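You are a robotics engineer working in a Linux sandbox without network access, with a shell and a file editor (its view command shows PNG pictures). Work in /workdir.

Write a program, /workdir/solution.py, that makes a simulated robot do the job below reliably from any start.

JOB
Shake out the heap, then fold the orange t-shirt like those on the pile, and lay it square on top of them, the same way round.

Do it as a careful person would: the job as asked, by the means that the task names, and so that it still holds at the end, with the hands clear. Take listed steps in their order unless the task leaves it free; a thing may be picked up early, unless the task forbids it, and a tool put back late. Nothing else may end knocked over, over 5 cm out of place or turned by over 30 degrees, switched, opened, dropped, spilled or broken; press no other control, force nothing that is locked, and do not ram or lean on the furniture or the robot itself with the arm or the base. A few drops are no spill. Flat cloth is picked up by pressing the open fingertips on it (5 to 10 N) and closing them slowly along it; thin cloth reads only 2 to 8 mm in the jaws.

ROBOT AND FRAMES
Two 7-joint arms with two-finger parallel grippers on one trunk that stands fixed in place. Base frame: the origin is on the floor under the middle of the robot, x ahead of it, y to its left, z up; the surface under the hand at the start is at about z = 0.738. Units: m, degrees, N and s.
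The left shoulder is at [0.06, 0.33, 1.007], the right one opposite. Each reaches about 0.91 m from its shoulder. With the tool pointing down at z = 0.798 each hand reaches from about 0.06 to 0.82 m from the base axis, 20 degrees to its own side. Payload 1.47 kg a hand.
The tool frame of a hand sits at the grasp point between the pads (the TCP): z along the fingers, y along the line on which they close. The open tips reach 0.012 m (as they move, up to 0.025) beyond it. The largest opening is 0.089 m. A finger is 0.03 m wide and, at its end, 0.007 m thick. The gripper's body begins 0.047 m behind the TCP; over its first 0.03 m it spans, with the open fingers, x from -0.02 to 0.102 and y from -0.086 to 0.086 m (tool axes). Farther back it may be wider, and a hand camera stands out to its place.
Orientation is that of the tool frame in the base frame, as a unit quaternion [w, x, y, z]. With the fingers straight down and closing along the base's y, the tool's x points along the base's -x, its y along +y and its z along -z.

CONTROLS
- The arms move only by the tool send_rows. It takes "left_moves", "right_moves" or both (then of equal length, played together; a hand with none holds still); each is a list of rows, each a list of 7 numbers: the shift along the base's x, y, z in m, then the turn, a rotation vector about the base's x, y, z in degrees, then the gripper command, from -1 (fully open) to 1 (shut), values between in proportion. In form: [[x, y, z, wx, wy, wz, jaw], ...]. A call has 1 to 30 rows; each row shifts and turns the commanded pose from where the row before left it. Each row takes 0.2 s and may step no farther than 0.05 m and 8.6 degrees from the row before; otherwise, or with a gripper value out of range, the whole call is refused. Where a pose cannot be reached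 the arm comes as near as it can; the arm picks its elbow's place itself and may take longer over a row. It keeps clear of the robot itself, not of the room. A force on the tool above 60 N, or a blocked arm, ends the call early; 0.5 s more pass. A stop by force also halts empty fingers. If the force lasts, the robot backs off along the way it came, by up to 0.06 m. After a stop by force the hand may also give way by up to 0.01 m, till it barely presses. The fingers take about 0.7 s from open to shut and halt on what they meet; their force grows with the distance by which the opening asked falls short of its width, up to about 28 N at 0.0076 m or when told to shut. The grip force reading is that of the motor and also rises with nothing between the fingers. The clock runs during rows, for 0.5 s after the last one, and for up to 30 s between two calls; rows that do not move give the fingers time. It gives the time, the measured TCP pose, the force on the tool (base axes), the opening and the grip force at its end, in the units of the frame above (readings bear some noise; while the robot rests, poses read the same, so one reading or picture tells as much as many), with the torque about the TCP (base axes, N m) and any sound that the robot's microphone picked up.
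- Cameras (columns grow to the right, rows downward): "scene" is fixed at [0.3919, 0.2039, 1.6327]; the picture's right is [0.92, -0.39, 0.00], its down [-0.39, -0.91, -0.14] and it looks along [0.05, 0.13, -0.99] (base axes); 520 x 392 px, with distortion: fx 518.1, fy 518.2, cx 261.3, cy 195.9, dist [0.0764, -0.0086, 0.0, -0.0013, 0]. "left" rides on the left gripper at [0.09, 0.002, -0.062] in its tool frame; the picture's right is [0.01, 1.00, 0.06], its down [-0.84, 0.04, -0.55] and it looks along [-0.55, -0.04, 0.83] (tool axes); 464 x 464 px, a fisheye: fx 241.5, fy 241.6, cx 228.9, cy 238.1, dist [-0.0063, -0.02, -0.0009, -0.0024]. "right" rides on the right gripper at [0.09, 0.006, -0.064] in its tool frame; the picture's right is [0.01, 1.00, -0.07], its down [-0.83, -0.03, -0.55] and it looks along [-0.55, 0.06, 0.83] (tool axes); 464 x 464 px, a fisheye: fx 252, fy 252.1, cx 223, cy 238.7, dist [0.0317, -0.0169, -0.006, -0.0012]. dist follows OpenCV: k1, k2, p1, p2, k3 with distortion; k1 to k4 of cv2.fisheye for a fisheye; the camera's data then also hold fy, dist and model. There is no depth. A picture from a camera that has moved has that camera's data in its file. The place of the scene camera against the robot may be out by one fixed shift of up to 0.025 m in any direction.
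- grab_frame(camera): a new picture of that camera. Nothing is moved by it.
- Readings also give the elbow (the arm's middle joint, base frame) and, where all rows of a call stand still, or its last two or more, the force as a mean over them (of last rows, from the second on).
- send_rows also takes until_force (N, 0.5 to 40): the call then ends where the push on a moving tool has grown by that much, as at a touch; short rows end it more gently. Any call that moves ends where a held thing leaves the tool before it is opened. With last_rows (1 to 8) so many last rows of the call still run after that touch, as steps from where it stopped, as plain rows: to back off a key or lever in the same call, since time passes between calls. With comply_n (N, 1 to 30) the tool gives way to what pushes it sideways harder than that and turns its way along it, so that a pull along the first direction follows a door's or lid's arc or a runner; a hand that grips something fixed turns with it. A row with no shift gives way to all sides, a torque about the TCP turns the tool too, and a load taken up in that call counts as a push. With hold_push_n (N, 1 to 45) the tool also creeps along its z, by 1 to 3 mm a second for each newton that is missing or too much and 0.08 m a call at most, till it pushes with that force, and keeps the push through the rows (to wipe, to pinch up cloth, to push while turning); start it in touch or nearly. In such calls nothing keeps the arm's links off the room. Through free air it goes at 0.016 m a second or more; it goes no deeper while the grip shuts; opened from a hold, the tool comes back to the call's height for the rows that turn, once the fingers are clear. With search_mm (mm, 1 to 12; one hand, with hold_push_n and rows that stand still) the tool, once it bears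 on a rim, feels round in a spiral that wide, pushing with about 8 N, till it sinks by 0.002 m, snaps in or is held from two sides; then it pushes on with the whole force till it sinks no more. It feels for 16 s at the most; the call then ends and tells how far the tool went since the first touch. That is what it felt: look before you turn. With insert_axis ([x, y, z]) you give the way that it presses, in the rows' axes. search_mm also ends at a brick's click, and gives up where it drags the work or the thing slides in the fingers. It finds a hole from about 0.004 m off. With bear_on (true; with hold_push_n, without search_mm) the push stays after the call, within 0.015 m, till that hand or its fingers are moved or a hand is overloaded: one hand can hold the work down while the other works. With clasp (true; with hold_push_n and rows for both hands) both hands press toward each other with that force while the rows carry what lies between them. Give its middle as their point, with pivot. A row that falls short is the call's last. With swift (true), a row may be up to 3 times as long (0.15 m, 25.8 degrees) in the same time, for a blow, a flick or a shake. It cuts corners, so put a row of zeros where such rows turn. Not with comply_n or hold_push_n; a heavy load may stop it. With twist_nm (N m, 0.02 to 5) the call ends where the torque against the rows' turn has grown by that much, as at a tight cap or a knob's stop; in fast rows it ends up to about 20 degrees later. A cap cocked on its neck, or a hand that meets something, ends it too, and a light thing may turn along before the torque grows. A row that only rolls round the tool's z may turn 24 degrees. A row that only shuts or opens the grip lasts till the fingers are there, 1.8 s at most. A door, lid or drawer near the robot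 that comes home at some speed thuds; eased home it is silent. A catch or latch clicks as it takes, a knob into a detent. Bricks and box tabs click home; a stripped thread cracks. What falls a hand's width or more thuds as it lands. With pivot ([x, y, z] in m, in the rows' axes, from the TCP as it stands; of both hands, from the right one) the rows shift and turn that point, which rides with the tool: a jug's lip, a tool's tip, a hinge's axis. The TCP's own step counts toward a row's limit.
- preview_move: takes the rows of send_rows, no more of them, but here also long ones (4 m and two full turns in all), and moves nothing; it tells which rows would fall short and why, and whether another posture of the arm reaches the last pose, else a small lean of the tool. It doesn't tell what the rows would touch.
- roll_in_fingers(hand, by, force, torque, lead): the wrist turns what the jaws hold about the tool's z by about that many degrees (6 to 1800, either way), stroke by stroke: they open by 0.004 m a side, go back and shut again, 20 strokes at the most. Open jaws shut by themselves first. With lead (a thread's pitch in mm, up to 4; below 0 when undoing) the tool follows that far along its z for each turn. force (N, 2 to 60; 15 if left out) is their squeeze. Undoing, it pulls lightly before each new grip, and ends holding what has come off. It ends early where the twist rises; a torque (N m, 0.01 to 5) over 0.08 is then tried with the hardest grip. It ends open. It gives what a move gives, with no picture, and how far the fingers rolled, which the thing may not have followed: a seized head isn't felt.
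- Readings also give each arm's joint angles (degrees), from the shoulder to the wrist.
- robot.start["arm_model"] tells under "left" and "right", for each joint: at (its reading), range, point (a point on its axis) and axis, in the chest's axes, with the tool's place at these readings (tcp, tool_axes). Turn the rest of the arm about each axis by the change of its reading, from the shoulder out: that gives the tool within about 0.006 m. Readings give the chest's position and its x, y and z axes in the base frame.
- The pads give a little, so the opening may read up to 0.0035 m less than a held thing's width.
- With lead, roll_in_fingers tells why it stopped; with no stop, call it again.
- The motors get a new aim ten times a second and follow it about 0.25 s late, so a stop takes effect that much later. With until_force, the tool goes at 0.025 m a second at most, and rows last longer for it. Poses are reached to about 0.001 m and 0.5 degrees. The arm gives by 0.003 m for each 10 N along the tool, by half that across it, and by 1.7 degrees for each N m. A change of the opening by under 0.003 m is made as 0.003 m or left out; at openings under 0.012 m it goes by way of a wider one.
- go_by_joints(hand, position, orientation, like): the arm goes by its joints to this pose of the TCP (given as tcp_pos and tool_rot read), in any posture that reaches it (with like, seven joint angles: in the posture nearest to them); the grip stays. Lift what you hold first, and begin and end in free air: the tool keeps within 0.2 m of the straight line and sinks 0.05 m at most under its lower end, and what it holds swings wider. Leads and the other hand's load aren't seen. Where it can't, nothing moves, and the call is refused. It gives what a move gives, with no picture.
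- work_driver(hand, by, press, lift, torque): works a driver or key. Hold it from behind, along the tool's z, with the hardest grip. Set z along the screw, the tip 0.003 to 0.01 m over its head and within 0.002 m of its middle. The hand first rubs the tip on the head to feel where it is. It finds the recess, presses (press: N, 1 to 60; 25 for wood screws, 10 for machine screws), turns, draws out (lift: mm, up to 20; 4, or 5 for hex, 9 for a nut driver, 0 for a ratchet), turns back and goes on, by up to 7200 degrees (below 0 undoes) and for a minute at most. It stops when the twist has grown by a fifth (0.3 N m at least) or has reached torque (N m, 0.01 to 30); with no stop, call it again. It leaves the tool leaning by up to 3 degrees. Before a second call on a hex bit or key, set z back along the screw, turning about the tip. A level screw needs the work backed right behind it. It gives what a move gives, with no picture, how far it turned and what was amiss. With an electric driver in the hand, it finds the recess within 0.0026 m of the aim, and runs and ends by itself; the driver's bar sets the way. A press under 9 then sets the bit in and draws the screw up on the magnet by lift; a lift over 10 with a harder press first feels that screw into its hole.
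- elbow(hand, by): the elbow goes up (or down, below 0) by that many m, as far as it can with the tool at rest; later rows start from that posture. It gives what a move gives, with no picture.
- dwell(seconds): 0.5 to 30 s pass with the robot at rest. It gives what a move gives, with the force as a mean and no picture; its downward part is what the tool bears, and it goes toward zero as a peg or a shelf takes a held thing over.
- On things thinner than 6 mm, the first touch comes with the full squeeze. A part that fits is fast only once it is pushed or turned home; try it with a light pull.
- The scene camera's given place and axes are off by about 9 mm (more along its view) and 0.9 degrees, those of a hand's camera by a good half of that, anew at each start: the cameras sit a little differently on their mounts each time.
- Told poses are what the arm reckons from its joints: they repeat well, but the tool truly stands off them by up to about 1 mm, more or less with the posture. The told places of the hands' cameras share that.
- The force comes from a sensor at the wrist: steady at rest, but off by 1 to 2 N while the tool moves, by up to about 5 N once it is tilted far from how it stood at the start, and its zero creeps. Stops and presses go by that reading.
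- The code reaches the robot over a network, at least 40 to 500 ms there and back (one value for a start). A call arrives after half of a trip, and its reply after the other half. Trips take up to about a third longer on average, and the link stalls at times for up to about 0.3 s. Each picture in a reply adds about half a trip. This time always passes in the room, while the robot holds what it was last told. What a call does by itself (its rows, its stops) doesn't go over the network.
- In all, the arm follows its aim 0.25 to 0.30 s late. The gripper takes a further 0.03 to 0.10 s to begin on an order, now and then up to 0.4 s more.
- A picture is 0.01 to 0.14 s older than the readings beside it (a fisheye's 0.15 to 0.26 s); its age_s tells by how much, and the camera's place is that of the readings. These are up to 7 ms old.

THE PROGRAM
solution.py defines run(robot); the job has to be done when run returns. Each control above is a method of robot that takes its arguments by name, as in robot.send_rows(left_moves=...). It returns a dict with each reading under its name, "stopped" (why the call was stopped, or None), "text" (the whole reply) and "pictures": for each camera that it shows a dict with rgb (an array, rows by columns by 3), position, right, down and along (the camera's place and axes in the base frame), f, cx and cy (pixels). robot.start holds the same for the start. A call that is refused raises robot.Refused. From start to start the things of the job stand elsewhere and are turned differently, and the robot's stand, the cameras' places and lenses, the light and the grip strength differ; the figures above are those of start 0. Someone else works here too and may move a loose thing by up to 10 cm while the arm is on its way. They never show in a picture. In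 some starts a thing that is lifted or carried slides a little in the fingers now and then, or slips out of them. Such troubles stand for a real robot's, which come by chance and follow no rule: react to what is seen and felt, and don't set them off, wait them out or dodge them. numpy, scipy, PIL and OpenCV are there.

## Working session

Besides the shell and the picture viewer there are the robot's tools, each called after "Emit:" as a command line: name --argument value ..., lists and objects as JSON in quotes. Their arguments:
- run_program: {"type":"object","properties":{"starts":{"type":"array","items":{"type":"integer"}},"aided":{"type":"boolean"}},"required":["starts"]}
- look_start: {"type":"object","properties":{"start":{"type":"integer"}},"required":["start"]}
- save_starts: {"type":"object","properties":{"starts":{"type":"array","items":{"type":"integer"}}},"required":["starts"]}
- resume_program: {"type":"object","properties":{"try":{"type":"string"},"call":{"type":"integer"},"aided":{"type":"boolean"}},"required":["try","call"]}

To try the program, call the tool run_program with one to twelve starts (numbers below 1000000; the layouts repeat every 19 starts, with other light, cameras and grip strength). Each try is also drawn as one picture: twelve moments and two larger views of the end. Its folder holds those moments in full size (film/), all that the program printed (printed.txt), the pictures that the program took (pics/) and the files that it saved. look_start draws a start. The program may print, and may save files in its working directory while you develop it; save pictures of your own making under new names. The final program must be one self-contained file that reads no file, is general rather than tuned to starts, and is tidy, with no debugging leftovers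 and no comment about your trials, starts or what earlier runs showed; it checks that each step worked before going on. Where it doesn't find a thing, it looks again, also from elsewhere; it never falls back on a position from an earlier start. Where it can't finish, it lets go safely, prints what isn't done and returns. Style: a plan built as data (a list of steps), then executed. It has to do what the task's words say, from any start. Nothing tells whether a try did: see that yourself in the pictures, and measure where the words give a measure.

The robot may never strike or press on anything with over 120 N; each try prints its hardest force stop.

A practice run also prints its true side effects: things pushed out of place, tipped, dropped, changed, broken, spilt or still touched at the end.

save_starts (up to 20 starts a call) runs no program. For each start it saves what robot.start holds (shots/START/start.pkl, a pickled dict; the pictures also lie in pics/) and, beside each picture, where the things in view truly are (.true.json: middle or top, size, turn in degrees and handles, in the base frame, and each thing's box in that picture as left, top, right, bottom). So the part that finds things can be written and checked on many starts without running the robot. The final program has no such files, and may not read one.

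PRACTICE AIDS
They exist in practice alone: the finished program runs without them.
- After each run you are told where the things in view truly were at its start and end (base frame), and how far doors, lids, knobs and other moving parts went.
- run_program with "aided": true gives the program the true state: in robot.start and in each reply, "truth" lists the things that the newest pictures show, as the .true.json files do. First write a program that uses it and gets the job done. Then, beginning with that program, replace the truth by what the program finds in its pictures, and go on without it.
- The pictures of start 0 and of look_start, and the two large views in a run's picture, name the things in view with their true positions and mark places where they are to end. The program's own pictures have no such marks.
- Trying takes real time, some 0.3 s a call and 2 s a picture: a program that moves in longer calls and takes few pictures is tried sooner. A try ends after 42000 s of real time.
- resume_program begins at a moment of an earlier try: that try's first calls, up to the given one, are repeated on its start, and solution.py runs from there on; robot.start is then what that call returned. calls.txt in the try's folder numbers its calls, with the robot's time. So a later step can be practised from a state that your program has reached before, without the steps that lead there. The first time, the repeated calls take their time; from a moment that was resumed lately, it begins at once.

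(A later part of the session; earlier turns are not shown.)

```bash
cd /workdir && sed -n 116,175p runs/024_start110/log.txt | cut -c1-460; sed -n 85,110p runs/024_start110/calls.txt | cut -c1-400
```

```text
[83] spread/look/find_shirt/shoot real 1
   TRUTH look open 0.91 own [[0.783, 0.539, 0.751], [0.661, 0.278, 0.752], [0.352, 0.297, 0.765], [0.534, 0.717, 0.758]] neck [0.356, 0.54, 0.752] top 0.779 size None
STATE area 1.0268 fit (0.004351938531303309, array([ 0.533 ,  0.4748,  1.1712,  1.4333,  0.1835, -0.0014,  0.0351,  0.0049]), -1) True
SHORT [0.0076 0.0205] [0.0124 0.0039]
NECK [-0.01   -0.0126] 0.0013
two_grips 0.131 0.1807 True 67.3863
ACT C
berth [0.34 0.42] -25.0 far 0.38 span 0.2696 turn -2.3863
[84] spread/shake_open/pinch real 1 t=159.5  l:[0.4419, 0.6673, 0.9126] F[0.2, -0.3, 2.0] w0.0396 q[-31, 11, -11, 113, 3, 56, 23]
[85] spread/shake_open/pinch real 1 t=161.4  r:[0.3344, 0.3581, 0.9112] F[0.1, 0.9, 1.5] w0.0396 q[70, 40, -2, 77, 1, 38, -1]
[86] spread/shake_open/pinch real 10 t=163.4  l:[0.4416, 0.6666, 0.7874] F[-0.5, -0.1, 0.3] w0.0396 q[-32, 23, -10, 120, 6, 38, 21] r:[0.3338, 0.409, 0.7886] F[-0.6, 0.2, -0.3] w0.0396 q[71, 62, -1, 60, 0, 33, 2]
[87] spread/shake_open/pinch real 13 t=165.0 stopped in row 4 (left hand): the force on the tool changed by as much as was asked; the c l:[0.4417, 0.667, 0.7761] F[-0.7, 0.3, 2.3] w0.0396 q[-34, 24, -8, 120, 6, 36, 21]
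[88] spread/shake_open/pinch real 15 t=166.4 stopped in row 4 (right hand): the force on the tool changed by as much as was asked; the  r:[0.3336, 0.4087, 0.7799] F[-0.1, 0.1, 1.1] w0.04 q[71, 63, -1, 60, 0, 32, 2]
[89] spread/shake_open/pinch real 27 t=168.2  l:[0.4598, 0.66, 0.7766] F[-2.3, 0.4, 5.5] w0.0033 q[-32, 26, -8, 117, 6, 37, 24] r:[0.3514, 0.4043, 0.7799] F[-1.2, 0.7, 4.7] w0.0033 q[68, 64, 0, 58, 1, 33, 0]
[90] spread/shake_open/carry real 37 t=170.7  l:[0.5443, 0.6201, 1.1509] F[-0.4, -0.4, 0.0] w0.0033 q[-26, 20, -8, 62, 3, 95, 32] r:[0.4317, 0.3763, 1.1479] F[-0.3, 0.2, -0.2] w0.0033 q[61, 36, 2, 60, 1, 36, -4]
[91] spread/shake_open/carry real 32 t=173.2 stopped in row 9 (right hand): the force on the tool changed by as much as was asked; the  l:[0.5542, 0.6413, 1.1538] F[-1.4, -2.9, -0.3] w0.0033 q[-27, 22, -8, 60, 3, 93, 30] r:[0.4214, 0.3574, 1.1518] F[1.3, 2.9, -0.2] w0.0033 q[61, 34, 2, 59, 1, 44, -4]
span 0.3056
[92] spread/shake_open real 21 t=174.8  l:[0.5603, 0.6567, 1.1687] F[0.1, -2.0, -3.8] w0.0033 q[-27, 21, -9, 60, 4, 89, 30] r:[0.4321, 0.3779, 1.1667] F[2.1, 3.7, -2.4] w0.0033 q[60, 36, 3, 57, 0, 37, -4]
[93] spread/shake_open/carry real 80 t=182.1  l:[0.4312, 0.715, 0.8419] F[-0.4, -0.4, 0.0] w0.0279 q[-26, 22, -30, 115, 48, 51, -23] r:[0.303, 0.4359, 0.8332] F[-0.4, 0.2, 0.3] w0.0279 q[86, 59, -18, 66, -9, 24, 22] EXTRA['right hand out of reach, approached as far as the arm can: row 26 (row 26: the arm would meet the other arm; short by 0.008 m and 0.0 degrees)']
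[94] spread/shake_open/park real 2 t=183.8  l:[0.43, 0.6873, 0.9145] F[-0.2, -0.4, 0.1] w0.0279 q[-21, 9, -32, 119, 35, 52, -20] r:[0.3038, 0.4279, 0.8366] F[-0.4, 0.1, -0.2] w0.0279 q[86, 57, -18, 69, -9, 22, 23] EXTRA['right hand out of reach, approached as far as the arm can: row 1 (row 1: the arm would meet the other arm; short by 0.135 m and 12.0 degrees)']
[95] spread/look/find_shirt/shoot real 1 t=185.6  l:[0.4204, 0.5495, 1.2799] F[-0.1, -0.7, 0.4] w0.0279 q[-9, -5, -23, 71, 3, 105, -31]
[96] spread/look/find_shirt/shoot real 1
   TRUTH look open 0.94 own [[0.811, 0.545, 0.752], [0.676, 0.28, 0.762], [0.377, 0.338, 0.751], [0.555, 0.734, 0.759]] neck [0.369, 0.576, 0.752] top 0.775 size None
STATE area 1.0519 fit (0.004824520836552918, array([0.5458, 0.4979, 1.1354, 1.4494, 0.1874, 0.0073, 0.0484, 0.0012]), -1) True
SHORT [0.0016 0.0085] [0.0181 0.0198]
NECK [-0.006 -0.009] 0.0018
ACT FLAT
[97] look/find_shirt/shoot real 1 t=187.3  l:[0.4196, 0.551, 1.2802] F[-0.6, -0.4, 0.1] w0.0279 q[-9, -5, -24, 71, 4, 106, -32]
[98] look/find_shirt/shoot real 1
[99] draw_out/pinch real 2 t=190.1  l:[0.3574, 0.378, 0.9091] F[-0.2, -0.7, 0.6] w0.04 q[-9, -30, 0, 154, 0, 55, 14]
[100] draw_out/pinch real 4 t=192.2  l:[0.3627, 0.3764, 0.7928] F[9.1, -6.7, 10.0] w0.04 q[55, -22, -69, 159, -38, 37, 42]
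[101] draw_out/pinch real 19 t=194.1 stopped in row 3 (left hand): the force on the tool changed by as much as was asked (hand  l:[0.3612, 0.3755, 0.786] F[1.3, -2.6, -0.1] w0.04 q[67, -41, -83, 156, -60, 50, 58]
[102] draw_out/pinch real 20 t=196.1  l:[0.3559, 0.3738, 0.7823] F[8.0, 2.1, 2.7] w0.0 q[67, -40, -84, 157, -60, 50, 58]
[103] draw_out/pinch real 7 t=196.9  l:[0.3557, 0.3737, 0.782] F[7.3, 2.3, 2.4] w0.0 q[67, -40, -84, 157, -60, 50, 58]
[104] let_go real 10 t=198.6  l:[0.356, 0.3719, 0.8883] F[10.8, -3.7, 5.1] w0.0499 q[56, -51, -58, 152, -45, 71, 53] r:[0.28, 0.4325, 0.924] F[-11.4, 3.9, -5.0] w0.0484 q[88, 50, -18, 67, -9, 32, 21]
[105] let_go/park real 1 t=199.6 stopped in row 2 (left hand): the force on the tool passed its limit at 76 N (the readings l:[0.3518, 0.361, 0.9028] F[1.9, -7.0, 0.3] w0.0499 q[56, -49, -53, 152, -43, 73, 56] r:[0.2731, 0.4161, 0.9391] F[-2.9, 7.2, -0.8] w0.0495 q[87, 44, -16, 73, -9, 32, 19] EXTRA['stops so far: 1, the hardest at 76 N']
106 go_by_joints let_go/park/straighten REFUSED it found no way there; nothing moved
[107] look/find_shirt/shoot real 2 t=202.3  l:[0.4188, 0.5511, 1.2787] F[-0.3, -0.1, 0.3] w0.0499 q[76, -38, -58, 67, -38, 117, -3] EXTRA['stops so far: 1, the hardest at 76 N']
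[108] look/find_shirt/shoot real 1
length 0.4999
two_grips 0.0496 0.1727 True 21.9799
[109] draw_out/pinch real 2 t=204.6  l:[0.7731, 0.5345, 0.9225] F[-1.0, -0.8, 0.0] w0.04 q[130, -77, -89, 59, -87, 82, 26] EXTRA['left hand out of reach, approached as far as the arm can: row 4 (row 4: the arm would meet the other arm; short by 0.022 m and 1.0 degrees)', 'stops so far: 1, the hardest at 76 N']
[110] draw_out/pinch real 1 t=205.7  l:[0.7806, 0.538, 0.8557] F[-0.8, -0.4, -0.2] w0.04 q[130, -82, -93, 61, -90, 76, 27] EXTRA['left hand out of reach, approached as far as the arm can: row 2 (row 2: the arm would meet the other arm; short by 0.023 m and 0.0 degrees)', 'stops so far: 1, the hardest at 76 N']
[111] draw_out/pinch real 1 t=207.1  l:[0.7804, 0.5387, 0.8363] F[-0.4, -0.6, 0.6] w0.04 q[129, -83, -94, 62, -90, 74, 28] EXTRA['stops so far: 1, the hardest at 76 N']
[112] draw_out/pinch real 1 t=208.1  l:[0.7816, 0.5376, 0.8335] F[-0.4, 0.0, 0.5] w0.0319 q[130, -83, -94, 61, -91, 74, 28] EXTRA["left hand out of reach, approached as far as the arm can: row 2 (row 2: the arm would meet the robot's body; short by 0.002 m and 0.0 degrees)", 'stops so far: 1, the hardest at 76 N']
[113] draw_out/pinch real 1 t=209.4  l:[0.7816, 0.5377, 0.8336] F[-0.4, 0.0, 0.6] w0.0 q[130, -83, -94, 61, -91, 74, 28] EXTRA['stops so far: 1, the hardest at 76 N']
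[114] let_go real 1 t=210.6  l:[0.7816, 0.5374, 0.8475] F[-0.5, -0.8, 0.4] w0.0495 q[130, -80, -96, 61, -87, 73, 27] r:[0.2757, 0.414, 0.9485] F[-0.1, 0.3, -0.2] w0.0504 q[88, 43, -16, 74, -9, 32, 20] EXTRA['left hand out of reach, approached as far as the arm can: row 3 (row 3: the arm would meet the other arm; short by 0.024 m and 0.0 degrees)', 'right hand out of reach, approached as far as the arm can: row 3 (row 3: the arm would meet the other arm; sh
[115] let_go/park real 1 t=212.6  l:[0.4196, 0.5521, 1.2802] F[-0.5, 0.4, 0.5] w0.0495 q[86, -46, -50, 67, -52, 124, 5] r:[0.3592, -0.4, 1.0495] F[-0.9, 0.6, 0.4] w0.0504 q[50, -52, -41, 132, -31, 91, 20] EXTRA['stops so far: 1, the hardest at 76 N']
[116] let_go/park/straighten real 2 t=215.6  l:[0.4198, 0.55, 1.2792] F[-0.9, 0.1, 1.2] w0.0495 q[-21, -5, -13, 71, 5, 105, -32] EXTRA['stops so far: 1, the hardest at 76 N']
[117] let_go/park/straighten real 1 t=216.8  r:[0.3597, -0.4002, 1.0499] F[-0.2, 0.5, 0.0] w0.0504 q[29, -41, -30, 133, -19, 84, 7] EXTRA['stops so far: 1, the hardest at 76 N']
VARIANT 0.015
[118] spread/look/find_shirt/shoot real 1 t=218.0  l:[0.42, 0.5498, 1.2805] F[-0.4, -0.1, 0.2] w0.0495 q[-21, -5, -13, 71, 5, 105, -32] EXTRA['stops so far: 1, the hardest at 76 N']
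[119] spread/look/find_shirt/shoot real 1
   TRUTH look open 0.95 own [[0.811, 0.545, 0.752], [0.676, 0.28, 0.762], [0.369, 0.337, 0.751], [0.555, 0.734, 0.759]] neck [0.369, 0.576, 0.752] top 0.775 size None
STATE area 1.0524 fit (0.004507667104911993, array([ 0.5451,  0.4982,  1.1345,  1.4304,  0.1859,  0.0071,  0.05  , -0.0002]), -1) True
SHORT [0.002 0.008] [0.0182 0.015 ]
NECK [-0.005  -0.0097] 0.0018
ACT FLAT
[120] look/find_shirt/shoot real 1 t=219.8  l:[0.4199, 0.55, 1.2807] F[-0.4, -0.5, 0.5] w0.0495 q[-21, -4, -13, 70, 5, 106, -32] EXTRA['stops so far: 1, the hardest at 76 N']
[121] look/find_shirt/shoot real 1
85 161.4 s send_rows
86 163.4 s send_rows
87 165.0 s send_rows
88 166.4 s send_rows
89 168.2 s send_rows
90 170.7 s send_rows
91 173.2 s send_rows
92 174.8 s send_rows
93 182.1 s send_rows
94 183.8 s send_rows
95 185.6 s send_rows
96 185.6 s grab_frame
97 187.3 s send_rows
98 187.4 s grab_frame
99 190.1 s send_rows
100 192.2 s send_rows
101 194.1 s send_rows
102 196.1 s send_rows
103 196.9 s send_rows
104 198.6 s send_rows
105 199.6 s send_rows
106 202.3 s send_rows
107 202.3 s grab_frame
108 204.6 s send_rows
109 205.7 s send_rows
110 207.1 s send_rows
```

```bash
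cd /workdir && sed -n 234,246p dev/parts/d_job.py; cat dev/wrap.py; ls dev
```

```text
        note('STATE area', area(mask) / CUT_AREA, 'fit', lie and (lie.error, lie.values, lie.face), bool(lie))  #DEV
        if not lie:
            return self.blind_move(mask, done, inset)
        frame, leeway = lie.frame(), 0.002 * max(done.count("shoulders") - 5, 0)
        hem, sleeves = shortfalls(lie, mask, HEM_CORNER) - leeway, shortfalls(lie, mask, SLEEVE_TIP) - 2 * leeway
        note('SHORT', hem, sleeves)  #DEV
        neck = find_neck(frame, mask, 0.0027 + leeway / 20)
        collar_open = neck is not None and abs(neck[0]) < 0.018 and neck[1] > -0.022
        smooth = lie.error < 0.0068 + leeway / 10 and area(mask) > (0.985 - 3 * leeway) * CUT_AREA and hem.max() < 0.02
        if lie.face < 0 and smooth and collar_open and abs(wrap(frame.ahead - 170)) < 28:
            waist = middle(mask & (frame.own(GRID)[..., 1] < -0.28))
            self.shirt = Frame(frame.on_table((neck[0], 0)), heading(frame.on_table(neck) - waist))
            if sleeves.max() < 0.023:
"""practice only: logs every call and keeps the pictures"""
import os,time,pickle,traceback,numpy as np
np.set_printoptions(precision=4,suppress=True,linewidth=250,legacy='1.25')
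def note(*a):
    with open('log.txt','a') as f: print(*[round(x,4) if isinstance(x,float) else x for x in a],file=f)
def number():
    try: return int(os.getcwd().split('start')[-1].split('_')[0])
    except Exception: return 0
class TimeUp(BaseException): pass
class Logged:
    def __init__(s,robot,limit=1e9):
        s.r=robot; s.start=robot.start; s.Refused=robot.Refused; s.n=0; s.last=robot.start; s.tag=''; s.t0=time.time(); s.limit=limit; s.truth=robot.start.get('truth'); s.job=None
    def shirt(s):
        for t in s.truth or []:
            if t['name']=='orange t-shirt': return t
    def show(s,tag=''):
        t=s.shirt()
        if t: note('   TRUTH',tag,'open',t.get('lies_open'),'own',t.get('own_corners'),'neck',t.get('neck'),'top',t['top_z'],'size',t.get('size'))
    def __getattr__(s,name):
        def call(**kw):
            if time.time()-s.t0>s.limit: raise TimeUp()
            t=time.time(); s.n+=1
            who='/'.join(f.name for f in traceback.extract_stack()[:-1] if 'solution' in f.filename and f.name not in('go','run','carry_out','<module>'))
            try: r=getattr(s.r,name)(**kw)
            except s.Refused as e: note(s.n,name,who,'REFUSED',e); raise
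            if r.get('truth'): s.truth=r['truth']
            msg=f"[{s.n}] {who} real {time.time()-t:.0f}"
            if 'left_tcp_pos' in r:
                s.last=r; msg+=f" t={r['time_s']} {(r['stopped'] or '')[:90]}"
                for h in('left','right'):
                    if h+'_moves' in kw or kw.get('hand')==h:
                        msg+=f" {h[0]}:{r[h+'_tcp_pos']} F{r[h+'_ft_force']} w{r[h+'_grip_width']} q{[round(a) for a in r[h+'_joint angles']]}"
                ex=[l for l in r['text'].split('\n') if l and not l.startswith(('left_','right_','time_s','chest','left joints','right joints','stopped in'))]
                if ex: msg+=' EXTRA'+str(ex)
            else:
                cam=kw['camera']; j=s.job
                state=dict(mount=j.mount,table=j.table,pile=j.pile and (j.pile.origin,j.pile.ahead,j.pile.size),pile_top=j.pile_top) if j else {}
                pickle.dump(dict(r['pictures'][cam],truth=r.get('truth'),cam=cam,state=state,read={k:v for k,v in s.last.items() if k not in('pictures','text','truth')}),open(f"p{s.n:03d}_{who.split('/')[0]}_{cam[0]}.pkl",'wb'))
            note(msg)
            return r
        return call
__pycache__
acts.sh
b_see_010.py
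bak011
bak012
bak013
bak018
bak019
bak023
base.py
build.py
cam.py
chain.py
d_job_006.py
d_job_009.py
d_job_010.py
ed.py
ends.py
exp.py
final_v1.py
final_v2.py
folds.py
lay1.py
lays.py
lib.py
m_full.py
m_mock.py
m_prev.py
m_res.py
m_seam.py
m_survey.py
mock.py
mock2.py
mont.py
parts
raw.py
rounds.py
seq.py
show.py
sol_006.py
spy.py
steps.py
t_berth.py
t_c.py
t_end.py
t_fin.py
t_fit.py
t_fit2.py
t_fit3.py
t_flat.py
t_frame.py
t_frame2.py
t_gap.py
t_hem.py
t_lay.py
t_len.py
t_mount.py
t_near.py
t_neck.py
t_neck2.py
t_neck3.py
t_pack.py
t_policy.py
t_print.py
t_round.py
t_seam.py
t_seq.py
t_slip.py
t_spread.py
t_strip.py
t_trans.py
t_tuck.py
t_var.py
tops.py
vis.py
wrap.py
```

```bash
cd /workdir && grep -H "out of reach" runs/01[6-9]_*/log.txt runs/02*/log.txt | sed -E 's#runs/([0-9]+_start[0-9]+)[^:]*:\[([0-9]+)\] ([^ ]+) .*EXTRA#\1 \2 \3 #' | sed 's/out of reach, approached as far as the arm can//g' | cut -c1-230 | head -80; cat dev/mock2.py; cat dev/m_mock.py; cat dev/m_res.py
```

```text
018_start110 306 spread/shake_open/carry ['right hand : row 27 (row 27: the arm would meet the other arm; short by 0.011 m and 0.0 degrees)']
018_start85 357 spread/shake_open/carry ['left hand : row 1 (row 1: the arm would meet the other arm; short by 0.024 m and 0.0 degrees)', 'right hand : row 1 (row 1: the arm would meet the other arm; short by 0.024 m and 0.0 degre
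019_start95 144 fold_hem/park ['left hand : row 4 (row 4: joint 6, 7 at its end (1 is at the shoulder); short by 0.09 m and 18.0 degrees)']
019_start95 146 fold_hem/folded_packet/look/find_shirt/shoot ['left hand : row 1 (row 1: joint 6, 7 at its end (1 is at the shoulder); short by 0.09 m and 18.0 degrees)']
019_start95 148 bring_near/folded_packet/look/find_shirt/shoot ['left hand : row 1 (row 1: joint 6, 7 at its end (1 is at the shoulder); short by 0.09 m and 18.0 degrees)']
019_start95 152 lay_on_pile/folded_packet/look/find_shirt/shoot ['left hand : row 3 (row 3: joint 6, 7 at its end (1 is at the shoulder); short by 0.096 m and 6.0 degrees)']
019_start95 168 lay_on_pile/park ['left hand : row 4 (row 4: joint 5, 6 at its end (1 is at the shoulder); short by 0.049 m and 10.0 degrees)']
024_start110 93 spread/shake_open/carry ['right hand : row 26 (row 26: the arm would meet the other arm; short by 0.008 m and 0.0 degrees)']
024_start110 94 spread/shake_open/park ['right hand : row 1 (row 1: the arm would meet the other arm; short by 0.135 m and 12.0 degrees)']
024_start110 109 draw_out/pinch ['left hand : row 4 (row 4: the arm would meet the other arm; short by 0.022 m and 1.0 degrees)', 'stops so far: 1, the hardest at 76 N']
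024_start110 110 draw_out/pinch ['left hand : row 2 (row 2: the arm would meet the other arm; short by 0.023 m and 0.0 degrees)', 'stops so far: 1, the hardest at 76 N']
024_start110 112 draw_out/pinch ["left hand : row 2 (row 2: the arm would meet the robot's body; short by 0.002 m and 0.0 degrees)", 'stops so far: 1, the hardest at 76 N']
024_start110 114 let_go ['left hand : row 3 (row 3: the arm would meet the other arm; short by 0.024 m and 0.0 degrees)', 'right hand : row 3 (row 3: the arm would meet the other arm; short by 0.031 m and 0.0 degrees)', 'stops so 
024_start110 167 spread/shake_open/carry ['right hand : row 26 (row 26: the arm would meet the other arm; short by 0.021 m and 0.0 degrees)', 'stops so far: 1, the hardest at 76 N']
024_start110 209 spread/shake_open/carry ['right hand : row 27 (row 27: the arm would meet the other arm; short by 0.041 m and 0.0 degrees)', 'stops so far: 1, the hardest at 76 N']
024_start110 222 spread/shake_open/carry ['right hand : row 27 (row 27: the arm would meet the other arm; short by 0.01 m and 0.0 degrees)', 'stops so far: 1, the hardest at 76 N']
024_start110 266 spread/shake_open/carry ['right hand : row 26 (row 26: the arm would meet the other arm; short by 0.018 m and 0.0 degrees)', 'stops so far: 1, the hardest at 76 N']
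024_start110 267 spread/shake_open/park ['right hand : row 1 (row 1: the arm would meet the other arm; short by 0.107 m and 9.0 degrees)', 'stops so far: 1, the hardest at 76 N']
024_start110 500 spread/shake_open/carry ['right hand : row 26 (row 26: the arm would meet the other arm; short by 0.02 m and 0.0 degrees)', 'stops so far: 1, the hardest at 76 N']
024_start110 501 spread/shake_open/park ['right hand : row 1 (row 1: the arm would meet the other arm; short by 0.109 m and 9.0 degrees)', 'stops so far: 1, the hardest at 76 N']
"""mock with a toy cloth and drawn pictures: mock2.py starts..."""
import sys,os,shutil,numpy as np,cv2,importlib.util
sys.path.insert(0,'/workdir/dev')
from mock import *
import cam, lib as L
class Cloth:
    def __init__(s,c,z0,rng):
        h=0.019; I,J=np.meshgrid(np.arange(-13,14),np.arange(0,23),indexing='ij'); uv=np.stack([I*h,-0.402+J*h],-1)
        ok=L.cut_distance(uv)<0.005; idx=-np.ones(ok.shape,int); idx[ok]=np.arange(ok.sum()); s.uv=uv[ok]; s.groups=[]; s.z0=z0
        pad=np.pad(idx,3,constant_values=-1); sh=lambda a,b: pad[3+a:3+a+27,3+b:3+b+23]
        for a,b,k in((1,0,1),(0,1,1),(1,1,1),(1,-1,1),(2,0,.3),(0,2,.3)):
            for par in(0,1):
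                m=ok&(sh(a,b)>=0)&(((I//a) if a else (J//b))%2==par); i,j=idx[m],sh(a,b)[m]; s.groups.append((i,j,h*np.hypot(a,b),k))
        t=np.concatenate([np.stack([idx,sh(1,0),sh(1,1)],-1).reshape(-1,3),np.stack([idx,sh(1,1),sh(0,1)],-1).reshape(-1,3)]); s.tri=t[(t>=0).all(1)]
        m=s.uv[s.tri].mean(1); s.white=isprint(m)
        q=s.uv-L.CUT_MIDDLE
        for k in range(7):
            n=L.toward(k*130+rng.uniform(0,50)); d=np.maximum(q@n-0.075,0); q=q-2*d[:,None]*n
        s.p=np.c_[L.turned(q,rng.uniform(0,360))+c,z0+rng.uniform(0,0.002,len(q))]; s.v=s.p*0; s.held={}; s.order=np.zeros(len(q)); s.t=0
    def step(s,a,b,T=0.2):
        if not s.held and np.abs(s.v).max()<0.01 and s.p[:,2].max()<s.z0+0.03: return
        n=int(T/0.002)
        for k in range(n):
            s.v[:,2]-=9.81*0.002; s.v*=0.994; q=s.p+0.002*s.v
            for i,j,l,st in s.groups:
                d=q[j]-q[i]; c=d*(0.5*st*(1-l/(np.sqrt((d*d).sum(1))+1e-9)))[:,None]; q[i]+=c; q[j]-=c
            for h,(i,off) in s.held.items(): q[i]=a[h]+(b[h]-a[h])*(k+1)/n+off
            pen=np.maximum(s.z0-q[:,2],0); q[:,2]+=pen; dx=q[:,:2]-s.p[:,:2]; q[:,:2]-=dx*np.minimum(1,0.9*pen/(np.sqrt((dx*dx).sum(1))+1e-12))[:,None]
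            s.v=(q-s.p)/0.002; s.p=q
        s.t+=T; s.order[s.p[:,2]>s.z0+0.01]=s.t
def isprint(m): return (np.hypot(m[...,0]/0.06,(m[...,1]+0.118)/0.03)<1)|((abs(m[...,0])<0.065)&(abs(m[...,1]+0.172)<0.011))
class Mock2(Mock):
    def __init__(s,n):
        super().__init__(n%19); s.rng=np.random.default_rng(n); s.cloth=Cloth(np.array(s.truth[0]['centre'][:2]),s.z0,s.rng)
        T=[t for f in glob.glob(f'/workdir/shots/{n%19}/pics/*.true.json') for t in json.load(open(f))['things'] if t['name'].startswith('folded')]
        t=max(T,key=lambda t:t['top_z']); c=np.array(t['corners'])[:,:2]; o=np.argsort(c@L.toward(12))
        s.pile=L.Frame(t['centre'][:2],L.heading(c[o[2:]].mean(0)-c[o[:2]].mean(0))); s.edge=s.rng.uniform(0.18,0.3); s.mount=s.rng.normal(0,1,6)*([0.003]*3+[0.005]*3)
        s.tip={h:s.tipof(h) for h in s.arm}; s.film=[]
    def tipof(s,h):
        p,R=s.arm[h].fk(s.arm[h].q)[:2]; return p+R[:,2]*0.02
    def line(s,h):
        p,R,pts,_=s.arm[h].fk(s.arm[h].q); P=np.array([[*L.SHOULDER[h][:2],0.74],L.SHOULDER[h],pts[3],pts[4],pts[5],p-R[:,2]*0.247,p-R[:,2]*0.09]); return np.concatenate([np.linspace(a,b,8) for a,b in zip(P,P[1:])])
    def send_rows(s,left_moves=None,right_moves=None,until_force=None,**kw):
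        mv={h:m for h,m in(('left',left_moves),('right',right_moves)) if m is not None}; n={len(m) for m in mv.values()}; assert len(n)==1; n=n.pop(); assert 1<=n<=30; near=9; stop=None; k=s.n
        for i in range(n):
            z0=s.z0; s.z0+=0.033*(abs(s.pile.own(s.tip['left'][:2]))<0.1).all()
            r=super().send_rows(**{h+'_moves':[m[i]] for h,m in mv.items()},until_force=until_force or kw.get('hold_push_n'),**kw); s.t-=0.8; s.n=k; s.z0=z0
            new={h:s.tipof(h) for h in s.arm}; C=s.cloth
            for h in mv:
                if s.w[h]>0.01: C.held.pop(h,None)
                elif h not in C.held and s.w[h]<0.002 and 'hold_push_n' in kw:
                    j=np.where(L.norm(C.p[:,:2]-new[h][:2])<0.018)[0]
                    if len(j): C.held[h]=(j[[np.argmin(L.norm(C.p[j]-new[h]))]] if len(j)<5 else j,0)
            C.step(s.tip,new); s.tip=new
            near=min(near,L.norm(s.line('left')[:,None]-s.line('right')).min())
            if until_force:
                stop=r['stopped']
                if len(C.held)==2 and L.norm(new['left']-new['right'])>0.04+L.norm(C.uv[C.held['left'][0]][:,None]-C.uv[C.held['right'][0]]).min(): stop='force'
                if stop: break
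        C.step(new,new,0.5); s.t+=0.8
        if near<0.115: print('MOCK: arms near',s.n+1,round(near,3))
        return s.reply(stop)
    def reply(s,stopped=None):
        r=super().reply(stopped)
        for h in s.arm:
            if s.w[h]<0.002 and h not in s.cloth.held: r[h+'_grip_width']=0.0
        return r
    def grab_frame(s,camera):
        s.n+=1; p0=s.start['pictures'][camera]; pic=dict(p0)
        if camera!='scene':
            R0=Rot.from_quat(np.roll(s.start[camera+'_tool_rot'],-1)).as_matrix(); p,R=s.arm[camera].fk(s.arm[camera].q)[:2]; M=R@R0.T
            pic.update(position=p+M@(p0['position']-s.start[camera+'_tcp_pos']),**{k:M@p0[k] for k in('right','down','along')})
        A=np.array([pic[k] for k in('right','down','along')]); B=Rot.from_rotvec(s.mount[3:]).as_matrix()@A
        true=dict(pic,position=pic['position']+s.mount[:3]@A,right=B[0],down=B[1],along=B[2]); H,W=p0['rgb'].shape[:2]
        d=cam.rays(true,np.stack(np.meshgrid(np.arange(W),np.arange(H)),-1)).reshape(H,W,3)
        hit=lambda z: true['position'][:2]+d[...,:2]*((z-true['position'][2])/np.minimum(d[...,2:],-1e-3))
        im=np.zeros((H,W,3),np.uint8)+np.uint8([150,140,115]); q=hit(s.z0); im[(q[...,0]>s.edge)&(q[...,0]<1.02)&(abs(q[...,1]-0.5)<0.72)]=(95,130,90)
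        q=s.pile.own(hit(s.z0+0.038)); m=(abs(q)<[0.087,0.1]).all(-1); im[m]=(215,105,50); im[m&isprint(q-[0,0.097])]=(235,225,200)
        C=s.cloth; u,v,ok=cam.project(true,C.p); px=np.round(np.c_[u,v]*16).astype(np.int32); T=C.p[C.tri]; up=np.cross(T[:,1]-T[:,0],T[:,2]-T[:,0])[:,2]>0
        for k in np.argsort(C.order[C.tri].mean(1)):
            if ok[C.tri[k]].all(): cv2.fillConvexPoly(im,px[C.tri[k]],(235,225,200) if up[k] and C.white[k] else (215,105,50) if up[k] else (195,92,45),shift=4)
        pic['rgb']=cv2.GaussianBlur(im,(0,0),0.7); s.film.append(cv2.resize(im[:320,:,::-1],None,fx=0.5,fy=0.5))
        return dict(stopped=None,text='taken',pictures={camera:pic})
if __name__=='__main__':
    from mont import tile
    for n in sys.argv[1:]:
        d=f'/tmp/runs/x_start{n}'; os.chdir('/tmp'); shutil.rmtree(d,ignore_errors=True); os.makedirs(d); os.chdir(d)
        spec=importlib.util.spec_from_file_location('sol','/workdir/solution.py'); m=importlib.util.module_from_spec(spec); spec.loader.exec_module(m)
        r=Mock2(int(n)); m.run(r); print(n,'ok',round(r.t),'mount',r.mount.round(4),'pile',r.pile.origin,round(r.pile.ahead,1),r.z0)
        cv2.imwrite('/tmp/m.png',tile(r.film[9:] or r.film,8))
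whole_job=run
def run(robot):
    C=robot.cloth; z0=robot.z0
    robot=Logged(robot); robot.limits=(1e9,1e9); N=number()
    if N>=100: return whole_job(robot)
    j=robot.job=Job(robot)
    j.find_table(); j.find_pile(); b=j.berth(SPREAD); j.shirt=F=Frame(b.on_table((-SEAM[0],SEAM[1])),b.ahead+180)
    def put(stage):
        q=C.uv*[-1,1]
        if stage>0: q[:,0]=np.where(abs(q[:,0])>0.088,np.sign(q[:,0])*0.176-q[:,0],q[:,0])
        if stage>1: q[:,1]=np.where(q[:,1]<-0.205,-0.41-q[:,1],q[:,1])
        C.p=np.c_[F.on_table(q),np.full(len(q),z0)]; C.v*=0
    def attempt(name,f,*a): print(name,carry_out(j,Step(name,lambda j:f(*a),(),1,None)))
    put(0); view,mask=j.look(); lie=Lie.seen(view,mask); print(j.next_move(view,mask,[]))
    name,f,a=j.known_move(lie,mask,[],0.018,False); attempt(name,f,*a)
    for k in range(2): put(0); attempt('sleeve',j.free_sleeve,lie,mask,(1,-1)[k%2])
    for step in PLAN[4:]:
        if step.action not in(Job.check_stack,Job.pat_down,Job.smooth_collar): put({Job.fold_hem:1,Job.bring_near:2,Job.lay_on_pile:2}.get(step.action,0))
        print(step.name,carry_out(j,step._replace(tries=1)))
import traceback,time,glob,pickle
def restore(robot,src,call):
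    robot=Logged(robot); robot.limits=(1e9,1e9); j=robot.job=Job(robot)
    fs=[f for f in sorted(glob.glob(f'/workdir/runs/{src}/p*_l.pkl')) if int(f.split('/p')[-1][:3])<=call]
    def view(f,dz):
        p=pickle.load(open(f,'rb')); r=p['read']; st=p['state']
        return st,Map(Shot(p,np.array(r['left_tcp_pos']),Rotation.from_quat(np.roll(r['left_tool_rot'],-1)),st['mount']),st['table']+dz)
    j.room=-distance_field(hull(outline(patches(view(fs[0],0)[1].bare,0)[0])))
    st,v=view([f for f in fs if 'spread' in f][-1],0.005)
    j.mount,j.table,j.pile_top=st['mount'],st['table'],st['pile_top']; j.pile=Box.__new__(Box); j.pile.origin,j.pile.ahead,j.pile.size=st['pile']
    j.shirt=Lie.seen(v,patches(v.cloth&~j.pile.zone(0.03),0.012)[0]).frame()
    return j
def spy(j,point,yaw,lean=62):
    """the right camera watches each waypoint of the left hand"""
    go=j.arms.go; go({'right':[way(at(point,j.table+0.2),yaw=yaw,tilt=lean*toward(yaw)),way(at(point,j.table+0.05))]})
    def slow(ways,**o):
        if 'right' in ways:
            j.arms.go=go; go({'right':[way(by=(0,-0.05,0.15))]}); return go(ways,**o)
        if o:
            s=go(ways,**o)
            if not o.get('swift'): j.robot.grab_frame(camera='right')
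            return s
        for w in ways['left']:
            s=go({'left':[w]}); j.robot.grab_frame(camera='right')
        return s
    j.arms.go=slow
def steps(j,first,last=None):
    names=[s.action.__name__ for s in PLAN]
    for s in PLAN[names.index(first):last and len(names)-names[::-1].index(last)]:
        if carry_out(j,s._replace(tries=1)): return
def run(robot):
    try: exec(open('/workdir/dev/exp.py').read(),globals()); experiment(robot)
    except Exception as e: note(traceback.format_exc()); print('EXC',repr(e)[:100])
```

```bash
cd /workdir && for n in 167 168 209 210 222 223 266 267 268 269 500 501 502; do grep "^\[$n\]" runs/024_start110/log.txt | sed 's/out of reach, approached as far as the arm can//g' | cut -c1-380; done; echo; grep -A12 "^\[267\]" runs/024_start110/log.txt | cut -c1-300; echo; grep -c "ACT C" runs/024_start*/log.txt; grep -h "^berth" runs/024_start*/log.txt runs/01[89]*/log.txt runs/02[01]*/log.txt| awk '{print $2,$3,$4}' | sort | uniq -c; cat dev/t_berth.py; cat dev/exp.py; cat dev/m_prev.py
```

```text
[167] spread/shake_open/carry real 67 t=316.8  l:[0.4361, 0.7237, 0.84] F[-0.4, -0.5, 0.1] w0.0275 q[-25, 25, -32, 113, 50, 53, -21] r:[0.3017, 0.4355, 0.8186] F[0.0, 0.3, -0.2] w0.0275 q[90, 63, -25, 62, 6, 27, 12] EXTRA['right hand : row 26 (row 26: the arm would meet the other arm; short by 0.021 m and 0.0 degrees)', 'stops so far: 1, the hardest at 76 N']
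[168] spread/shake_open/park real 2 t=319.9  l:[0.4194, 0.5489, 1.2814] F[-0.5, -0.8, 0.1] w0.0275 q[-5, -6, -26, 71, 2, 105, -31] r:[0.3602, -0.401, 1.0515] F[-0.2, -0.3, -0.2] w0.0275 q[18, -37, -23, 133, -14, 82, 1] EXTRA['stops so far: 1, the hardest at 76 N']
[209] spread/shake_open/carry real 78 t=403.4  l:[0.4311, 0.7146, 0.8872] F[-0.2, -0.6, 0.3] w0.0279 q[-12, 20, -46, 114, 48, 58, -17] r:[0.3027, 0.4366, 0.8466] F[-0.4, 0.8, -0.9] w0.0284 q[75, 57, -2, 63, -29, 29, 28] EXTRA['right hand : row 27 (row 27: the arm would meet the other arm; short by 0.041 m and 0.0 degrees)', 'stops so far: 1, the hardest at 76 N']
[210] spread/shake_open/park real 2 t=406.5  l:[0.4209, 0.5508, 1.2801] F[0.1, -0.7, 0.0] w0.0279 q[7, -6, -38, 70, 2, 105, -30] r:[0.3606, -0.3999, 1.0502] F[-0.5, 0.1, -0.3] w0.0284 q[26, -40, -28, 133, -18, 84, 6] EXTRA['stops so far: 1, the hardest at 76 N']
[222] spread/shake_open/carry real 88 t=434.4  l:[0.4324, 0.7164, 0.887] F[-0.3, -0.2, 0.4] w0.0279 q[-119, 40, 73, 116, -19, 45, 26] r:[0.3033, 0.4369, 0.8751] F[-0.7, 0.1, -0.2] w0.0279 q[99, 58, -34, 79, 16, 3, 8] EXTRA['right hand : row 27 (row 27: the arm would meet the other arm; short by 0.01 m and 0.0 degrees)', 'stops so far: 1, the hardest at 76 N']
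[223] spread/shake_open/park real 3 t=438.1  l:[0.419, 0.5514, 1.2792] F[-0.1, 0.6, 0.0] w0.0279 q[-124, 21, 116, 71, -19, 107, -15] r:[0.3583, -0.3996, 1.0503] F[-0.6, 0.6, -0.5] w0.0279 q[65, -63, -45, 130, -40, 101, 31] EXTRA['stops so far: 1, the hardest at 76 N']
[266] spread/shake_open/carry real 74 t=525.4  l:[0.4383, 0.7272, 0.8426] F[-0.6, -0.2, 0.6] w0.0275 q[-31, 24, -25, 112, 46, 51, -18] r:[0.3027, 0.4377, 0.8253] F[-0.4, 0.4, -0.1] w0.0279 q[80, 61, -8, 60, -18, 30, 23] EXTRA['right hand : row 26 (row 26: the arm would meet the other arm; short by 0.018 m and 0.0 degrees)', 'stops so far: 1, the hardest at 76 N']
[267] spread/shake_open/park real 2 t=527.7  l:[0.4346, 0.6972, 0.9141] F[-0.7, -0.1, 0.7] w0.0275 q[-9, 14, -45, 116, 40, 56, -21] r:[0.306, 0.4002, 0.8338] F[-1.0, 0.7, -0.2] w0.0279 q[80, 52, -9, 74, -18, 26, 26] EXTRA['right hand : row 1 (row 1: the arm would meet the other arm; short by 0.107 m and 9.0 degrees)', 'stops so far: 1, the hardest at 76 N']
[268] spread/shake_open/park/straighten real 1 t=529.5  l:[0.4195, 0.5498, 1.2799] F[-0.2, 0.4, 0.9] w0.0275 q[-26, -5, -8, 71, 5, 105, -33] EXTRA['stops so far: 1, the hardest at 76 N']
[269] spread/look/find_shirt/shoot real 1 t=530.7  l:[0.4206, 0.5495, 1.28] F[-0.1, 0.1, 0.2] w0.0275 q[-26, -5, -8, 71, 5, 105, -32] EXTRA['stops so far: 1, the hardest at 76 N']
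[500] spread/shake_open/carry real 68 t=997.6  l:[0.4366, 0.7264, 0.8409] F[-1.0, 0.2, 0.4] w0.0279 q[-28, 25, -29, 112, 48, 53, -22] r:[0.3029, 0.4361, 0.8212] F[-1.3, 0.0, 0.1] w0.0279 q[86, 62, -19, 62, -5, 28, 20] EXTRA['right hand : row 26 (row 26: the arm would meet the other arm; short by 0.02 m and 0.0 degrees)', 'stops so far: 1, the hardest at 76 N']
[501] spread/shake_open/park real 1 t=999.8  l:[0.4344, 0.6981, 0.9144] F[-1.0, 0.3, 0.9] w0.0279 q[-8, 15, -47, 115, 40, 57, -23] r:[0.3051, 0.4019, 0.8317] F[-1.2, -0.1, 0.3] w0.0279 q[88, 54, -21, 76, -2, 23, 18] EXTRA['right hand : row 1 (row 1: the arm would meet the other arm; short by 0.109 m and 9.0 degrees)', 'stops so far: 1, the hardest at 76 N']
[502] spread/shake_open/park/straighten real 1 t=1001.6  l:[0.4203, 0.5497, 1.2802] F[-1.0, -0.3, 1.0] w0.0279 q[-14, -5, -18, 71, 4, 105, -31] EXTRA['stops so far: 1, the hardest at 76 N']

[267] spread/shake_open/park real 2 t=527.7  l:[0.4346, 0.6972, 0.9141] F[-0.7, -0.1, 0.7] w0.0275 q[-9, 14, -45, 116, 40, 56, -21] r:[0.306, 0.4002, 0.8338] F[-1.0, 0.7, -0.2] w0.0279 q[80, 52, -9, 74, -18, 26, 26] EXTRA['right hand out of reach, approached as far as the arm can: row 1 (row 1: the 
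[268] spread/shake_open/park/straighten real 1 t=529.5  l:[0.4195, 0.5498, 1.2799] F[-0.2, 0.4, 0.9] w0.0275 q[-26, -5, -8, 71, 5, 105, -33] EXTRA['stops so far: 1, the hardest at 76 N']
[269] spread/look/find_shirt/shoot real 1 t=530.7  l:[0.4206, 0.5495, 1.28] F[-0.1, 0.1, 0.2] w0.0275 q[-26, -5, -8, 71, 5, 105, -32] EXTRA['stops so far: 1, the hardest at 76 N']
[270] spread/look/find_shirt/shoot real 1
   TRUTH look open 0.93 own [[0.82, 0.591, 0.756], [0.704, 0.315, 0.757], [0.366, 0.345, 0.758], [0.555, 0.745, 0.757]] neck [0.384, 0.594, 0.752] top 0.777 size None
STATE area 1.0549 fit (0.005187305411867715, array([ 0.5549,  0.5211,  1.1916,  1.3658,  0.1755,  0.0125,  0.0672, -0.0297]), -1) True
SHORT [-0.0012  0.004 ] [0.0134 0.0032]
NECK None 0.0029
two_grips 0.1197 0.1944 False 66.5882
two_grips 0.0837 0.193 True 28.6378
ACT B
berth [0.32 0.33] -15.0 far 0.385 span 0.4902 turn 45.8395
[271] spread/shake_open/pinch real 3 t=534.5  l:[0.8039, 0.5804, 0.9125] F[0.1, 0.5, 1.7] w0.0396 q[137, -63, -126, 54, -58, 57, 27] EXTRA['stops so far: 1, the hardest at 76 N']

runs/024_start110/log.txt:15
runs/024_start143/log.txt:6
runs/024_start144/log.txt:8
runs/024_start50/log.txt:7
runs/024_start51/log.txt:10
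runs/024_start52/log.txt:9
runs/024_start55/log.txt:10
runs/024_start57/log.txt:13
runs/024_start58/log.txt:19
runs/024_start59/log.txt:15
runs/024_start60/log.txt:13
runs/024_start68/log.txt:11
     28 [0.31 0.24] 0.0
     28 [0.31 0.25] -5.0
    159 [0.31 0.25] 0.0
      7 [0.31 0.26] -5.0
      2 [0.31 0.27] -10.0
     38 [0.31 0.27] -5.0
     49 [0.31 0.27] 0.0
     10 [0.31 0.28] -10.0
      8 [0.31 0.28] -5.0
      2 [0.32 0.25] -5.0
     19 [0.32 0.25] 0.0
     18 [0.32 0.29] -10.0
      5 [0.32 0.32] -10.0
     14 [0.32 0.33] -15.0
      5 [0.33 0.25] -5.0
     21 [0.33 0.25] 0.0
      2 [0.33 0.32] -10.0
      7 [0.34 0.25] -10.0
     13 [0.34 0.27] -10.0
      2 [0.34 0.35] -20.0
     10 [0.34 0.36] -20.0
     30 [0.34 0.37] -20.0
     10 [0.34 0.41] -25.0
     20 [0.34 0.42] -25.0
      2 [0.35 0.25] -10.0
     12 [0.35 0.25] -5.0
      4 [0.35 0.26] -10.0
      3 [0.35 0.27] -10.0
      4 [0.35 0.35] -20.0
     11 [0.35 0.4 ]
import sys,glob,pickle,numpy as np
sys.path.insert(0,'/workdir/dev')
from show import *
np.set_printoptions(precision=3,suppress=True,linewidth=220)
seen={}
for d in sorted(glob.glob('runs/01[012]_start*')): seen[int(d.split('start')[1])%19]=d
for k,d in sorted(seen.items()):
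    st=pickle.load(open(sorted(glob.glob(d+'/p*_spread_l.pkl'))[0],'rb'))['state']
    p,v=load(sorted(glob.glob(d+'/p*_find_table_l.pkl'))[0],0); j=L.Job.__new__(L.Job)
    j.room=-L.distance_field(L.filled(cv2.convexHull(L.outline(L.patches(v.bare,0)[0]).astype(np.float32))[:,0]))
    j.pile=L.Box.__new__(L.Box); j.pile.origin,j.pile.ahead,j.pile.size=st['pile']; off=L.distance_field(j.pile.zone(0)); o=[]
    for lay in (L.DOUBLED,L.SPREAD):
        b=j.berth(lay); pts=b.on_table(L.resampled(lay['shape'],0.01)); tr=np.arange(0.2,0.5,0.005)
        far=tr[L.norm(b.on_table(np.c_[0*tr,tr])-L.SHOULDER['right'][:2])<0.86].max()
        o+=['|',b.origin,int(b.ahead),'room %.3f pile %.3f next %.3f far %.2f'%(L.sample(j.room,pts).min(),L.sample(off,pts).min(),L.norm(b.on_table(lay['next'])-L.SHOULDER["right"][:2]),far)]
    print(k,j.pile.origin.round(2),'edge %.2f'%(0.35-L.sample(j.room,(0.35,0.45))[0]),*o)
def experiment(robot):
    j=restore(robot,'013_start62',347)
    steps(j,'fold_hem','lay_on_pile')
    def side():
        j.view_stack(); j.shoot(at(j.pile.on_table((-0.2,0)), j.pile_top + 0.012), j.pile.ahead-90, 75 * toward(j.pile.ahead-90)); j.arms.go({'left':[way(by=(0,0,0.2))]})
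    side()
    for spot,gap in (((0,-0.07),0.085),((0,-0.07),0.02),((0,-0.015),0.085),((0,0.035),0.085)):
        j.feel(j.pile.on_table(spot), j.pile_top + 0.025, j.pile_top - 0.03, 10, gap=gap); side()
    j.smooth_collar(); side()
import copy
def run(robot):
    job=Job(robot); arms=job.arms
    for hand, point in PARK.items(): arms.straighten(hand, point)
    job.park()
    class Fake:
        def send_rows(s,**k):
            r=robot.preview_move(**k); s.text=r['text']; return dict(arms.reading,stopped=None,text='')
    for o,a in (((0.32,0.29),-10),((0.31,0.27),-10),((0.31,0.28),-5),((0.31,0.33),-15)):
        berth=Frame(o,a); span=0.29
        def both(stations,lean):
            return {hand: [way(job.over(berth.on_table((-span * (hand == "left"), ahead)), height), yaw=a+90,
                               tilt=turned(np.dot(shares, lean[hand]), berth.ahead - 90))
                           for ahead, height, *shares in stations] for hand in HANDS}
        arms.go(both([(0.1,0.45,0,0)],SPREAD['lean']),swift=True)
        print(o,a,arms.go(both([(0.25,0.4,1,0),(0.11,0.14,0.2,0.8)],SPREAD['lean'])))
        for l,r,ln in (((0,25),(-10,15),0.035),((0,25),(-10,15),0.06),((0,25),(-10,8),0.035),((0,25),(-18,15),0.035),((0,18),(-10,15),0.035)):
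            lean=dict(left=[(35,0),l],right=[(0,0),r])
            f=Fake(); A=copy.copy(arms); A.robot=f; A.gap=dict(arms.gap); A.told=dict(arms.told); A.stance=dict(arms.stance)
            A.go({h:w+job.slide_off(a+180,ln) for h,w in both([(0.04,0.045,0,1),(0,0.018,0,1)],lean).items()})
            print('  ',l,r,ln,f.text[:260].replace('\n',' '))grep: runs/02[01]*/log.txt: No such file or directory
```

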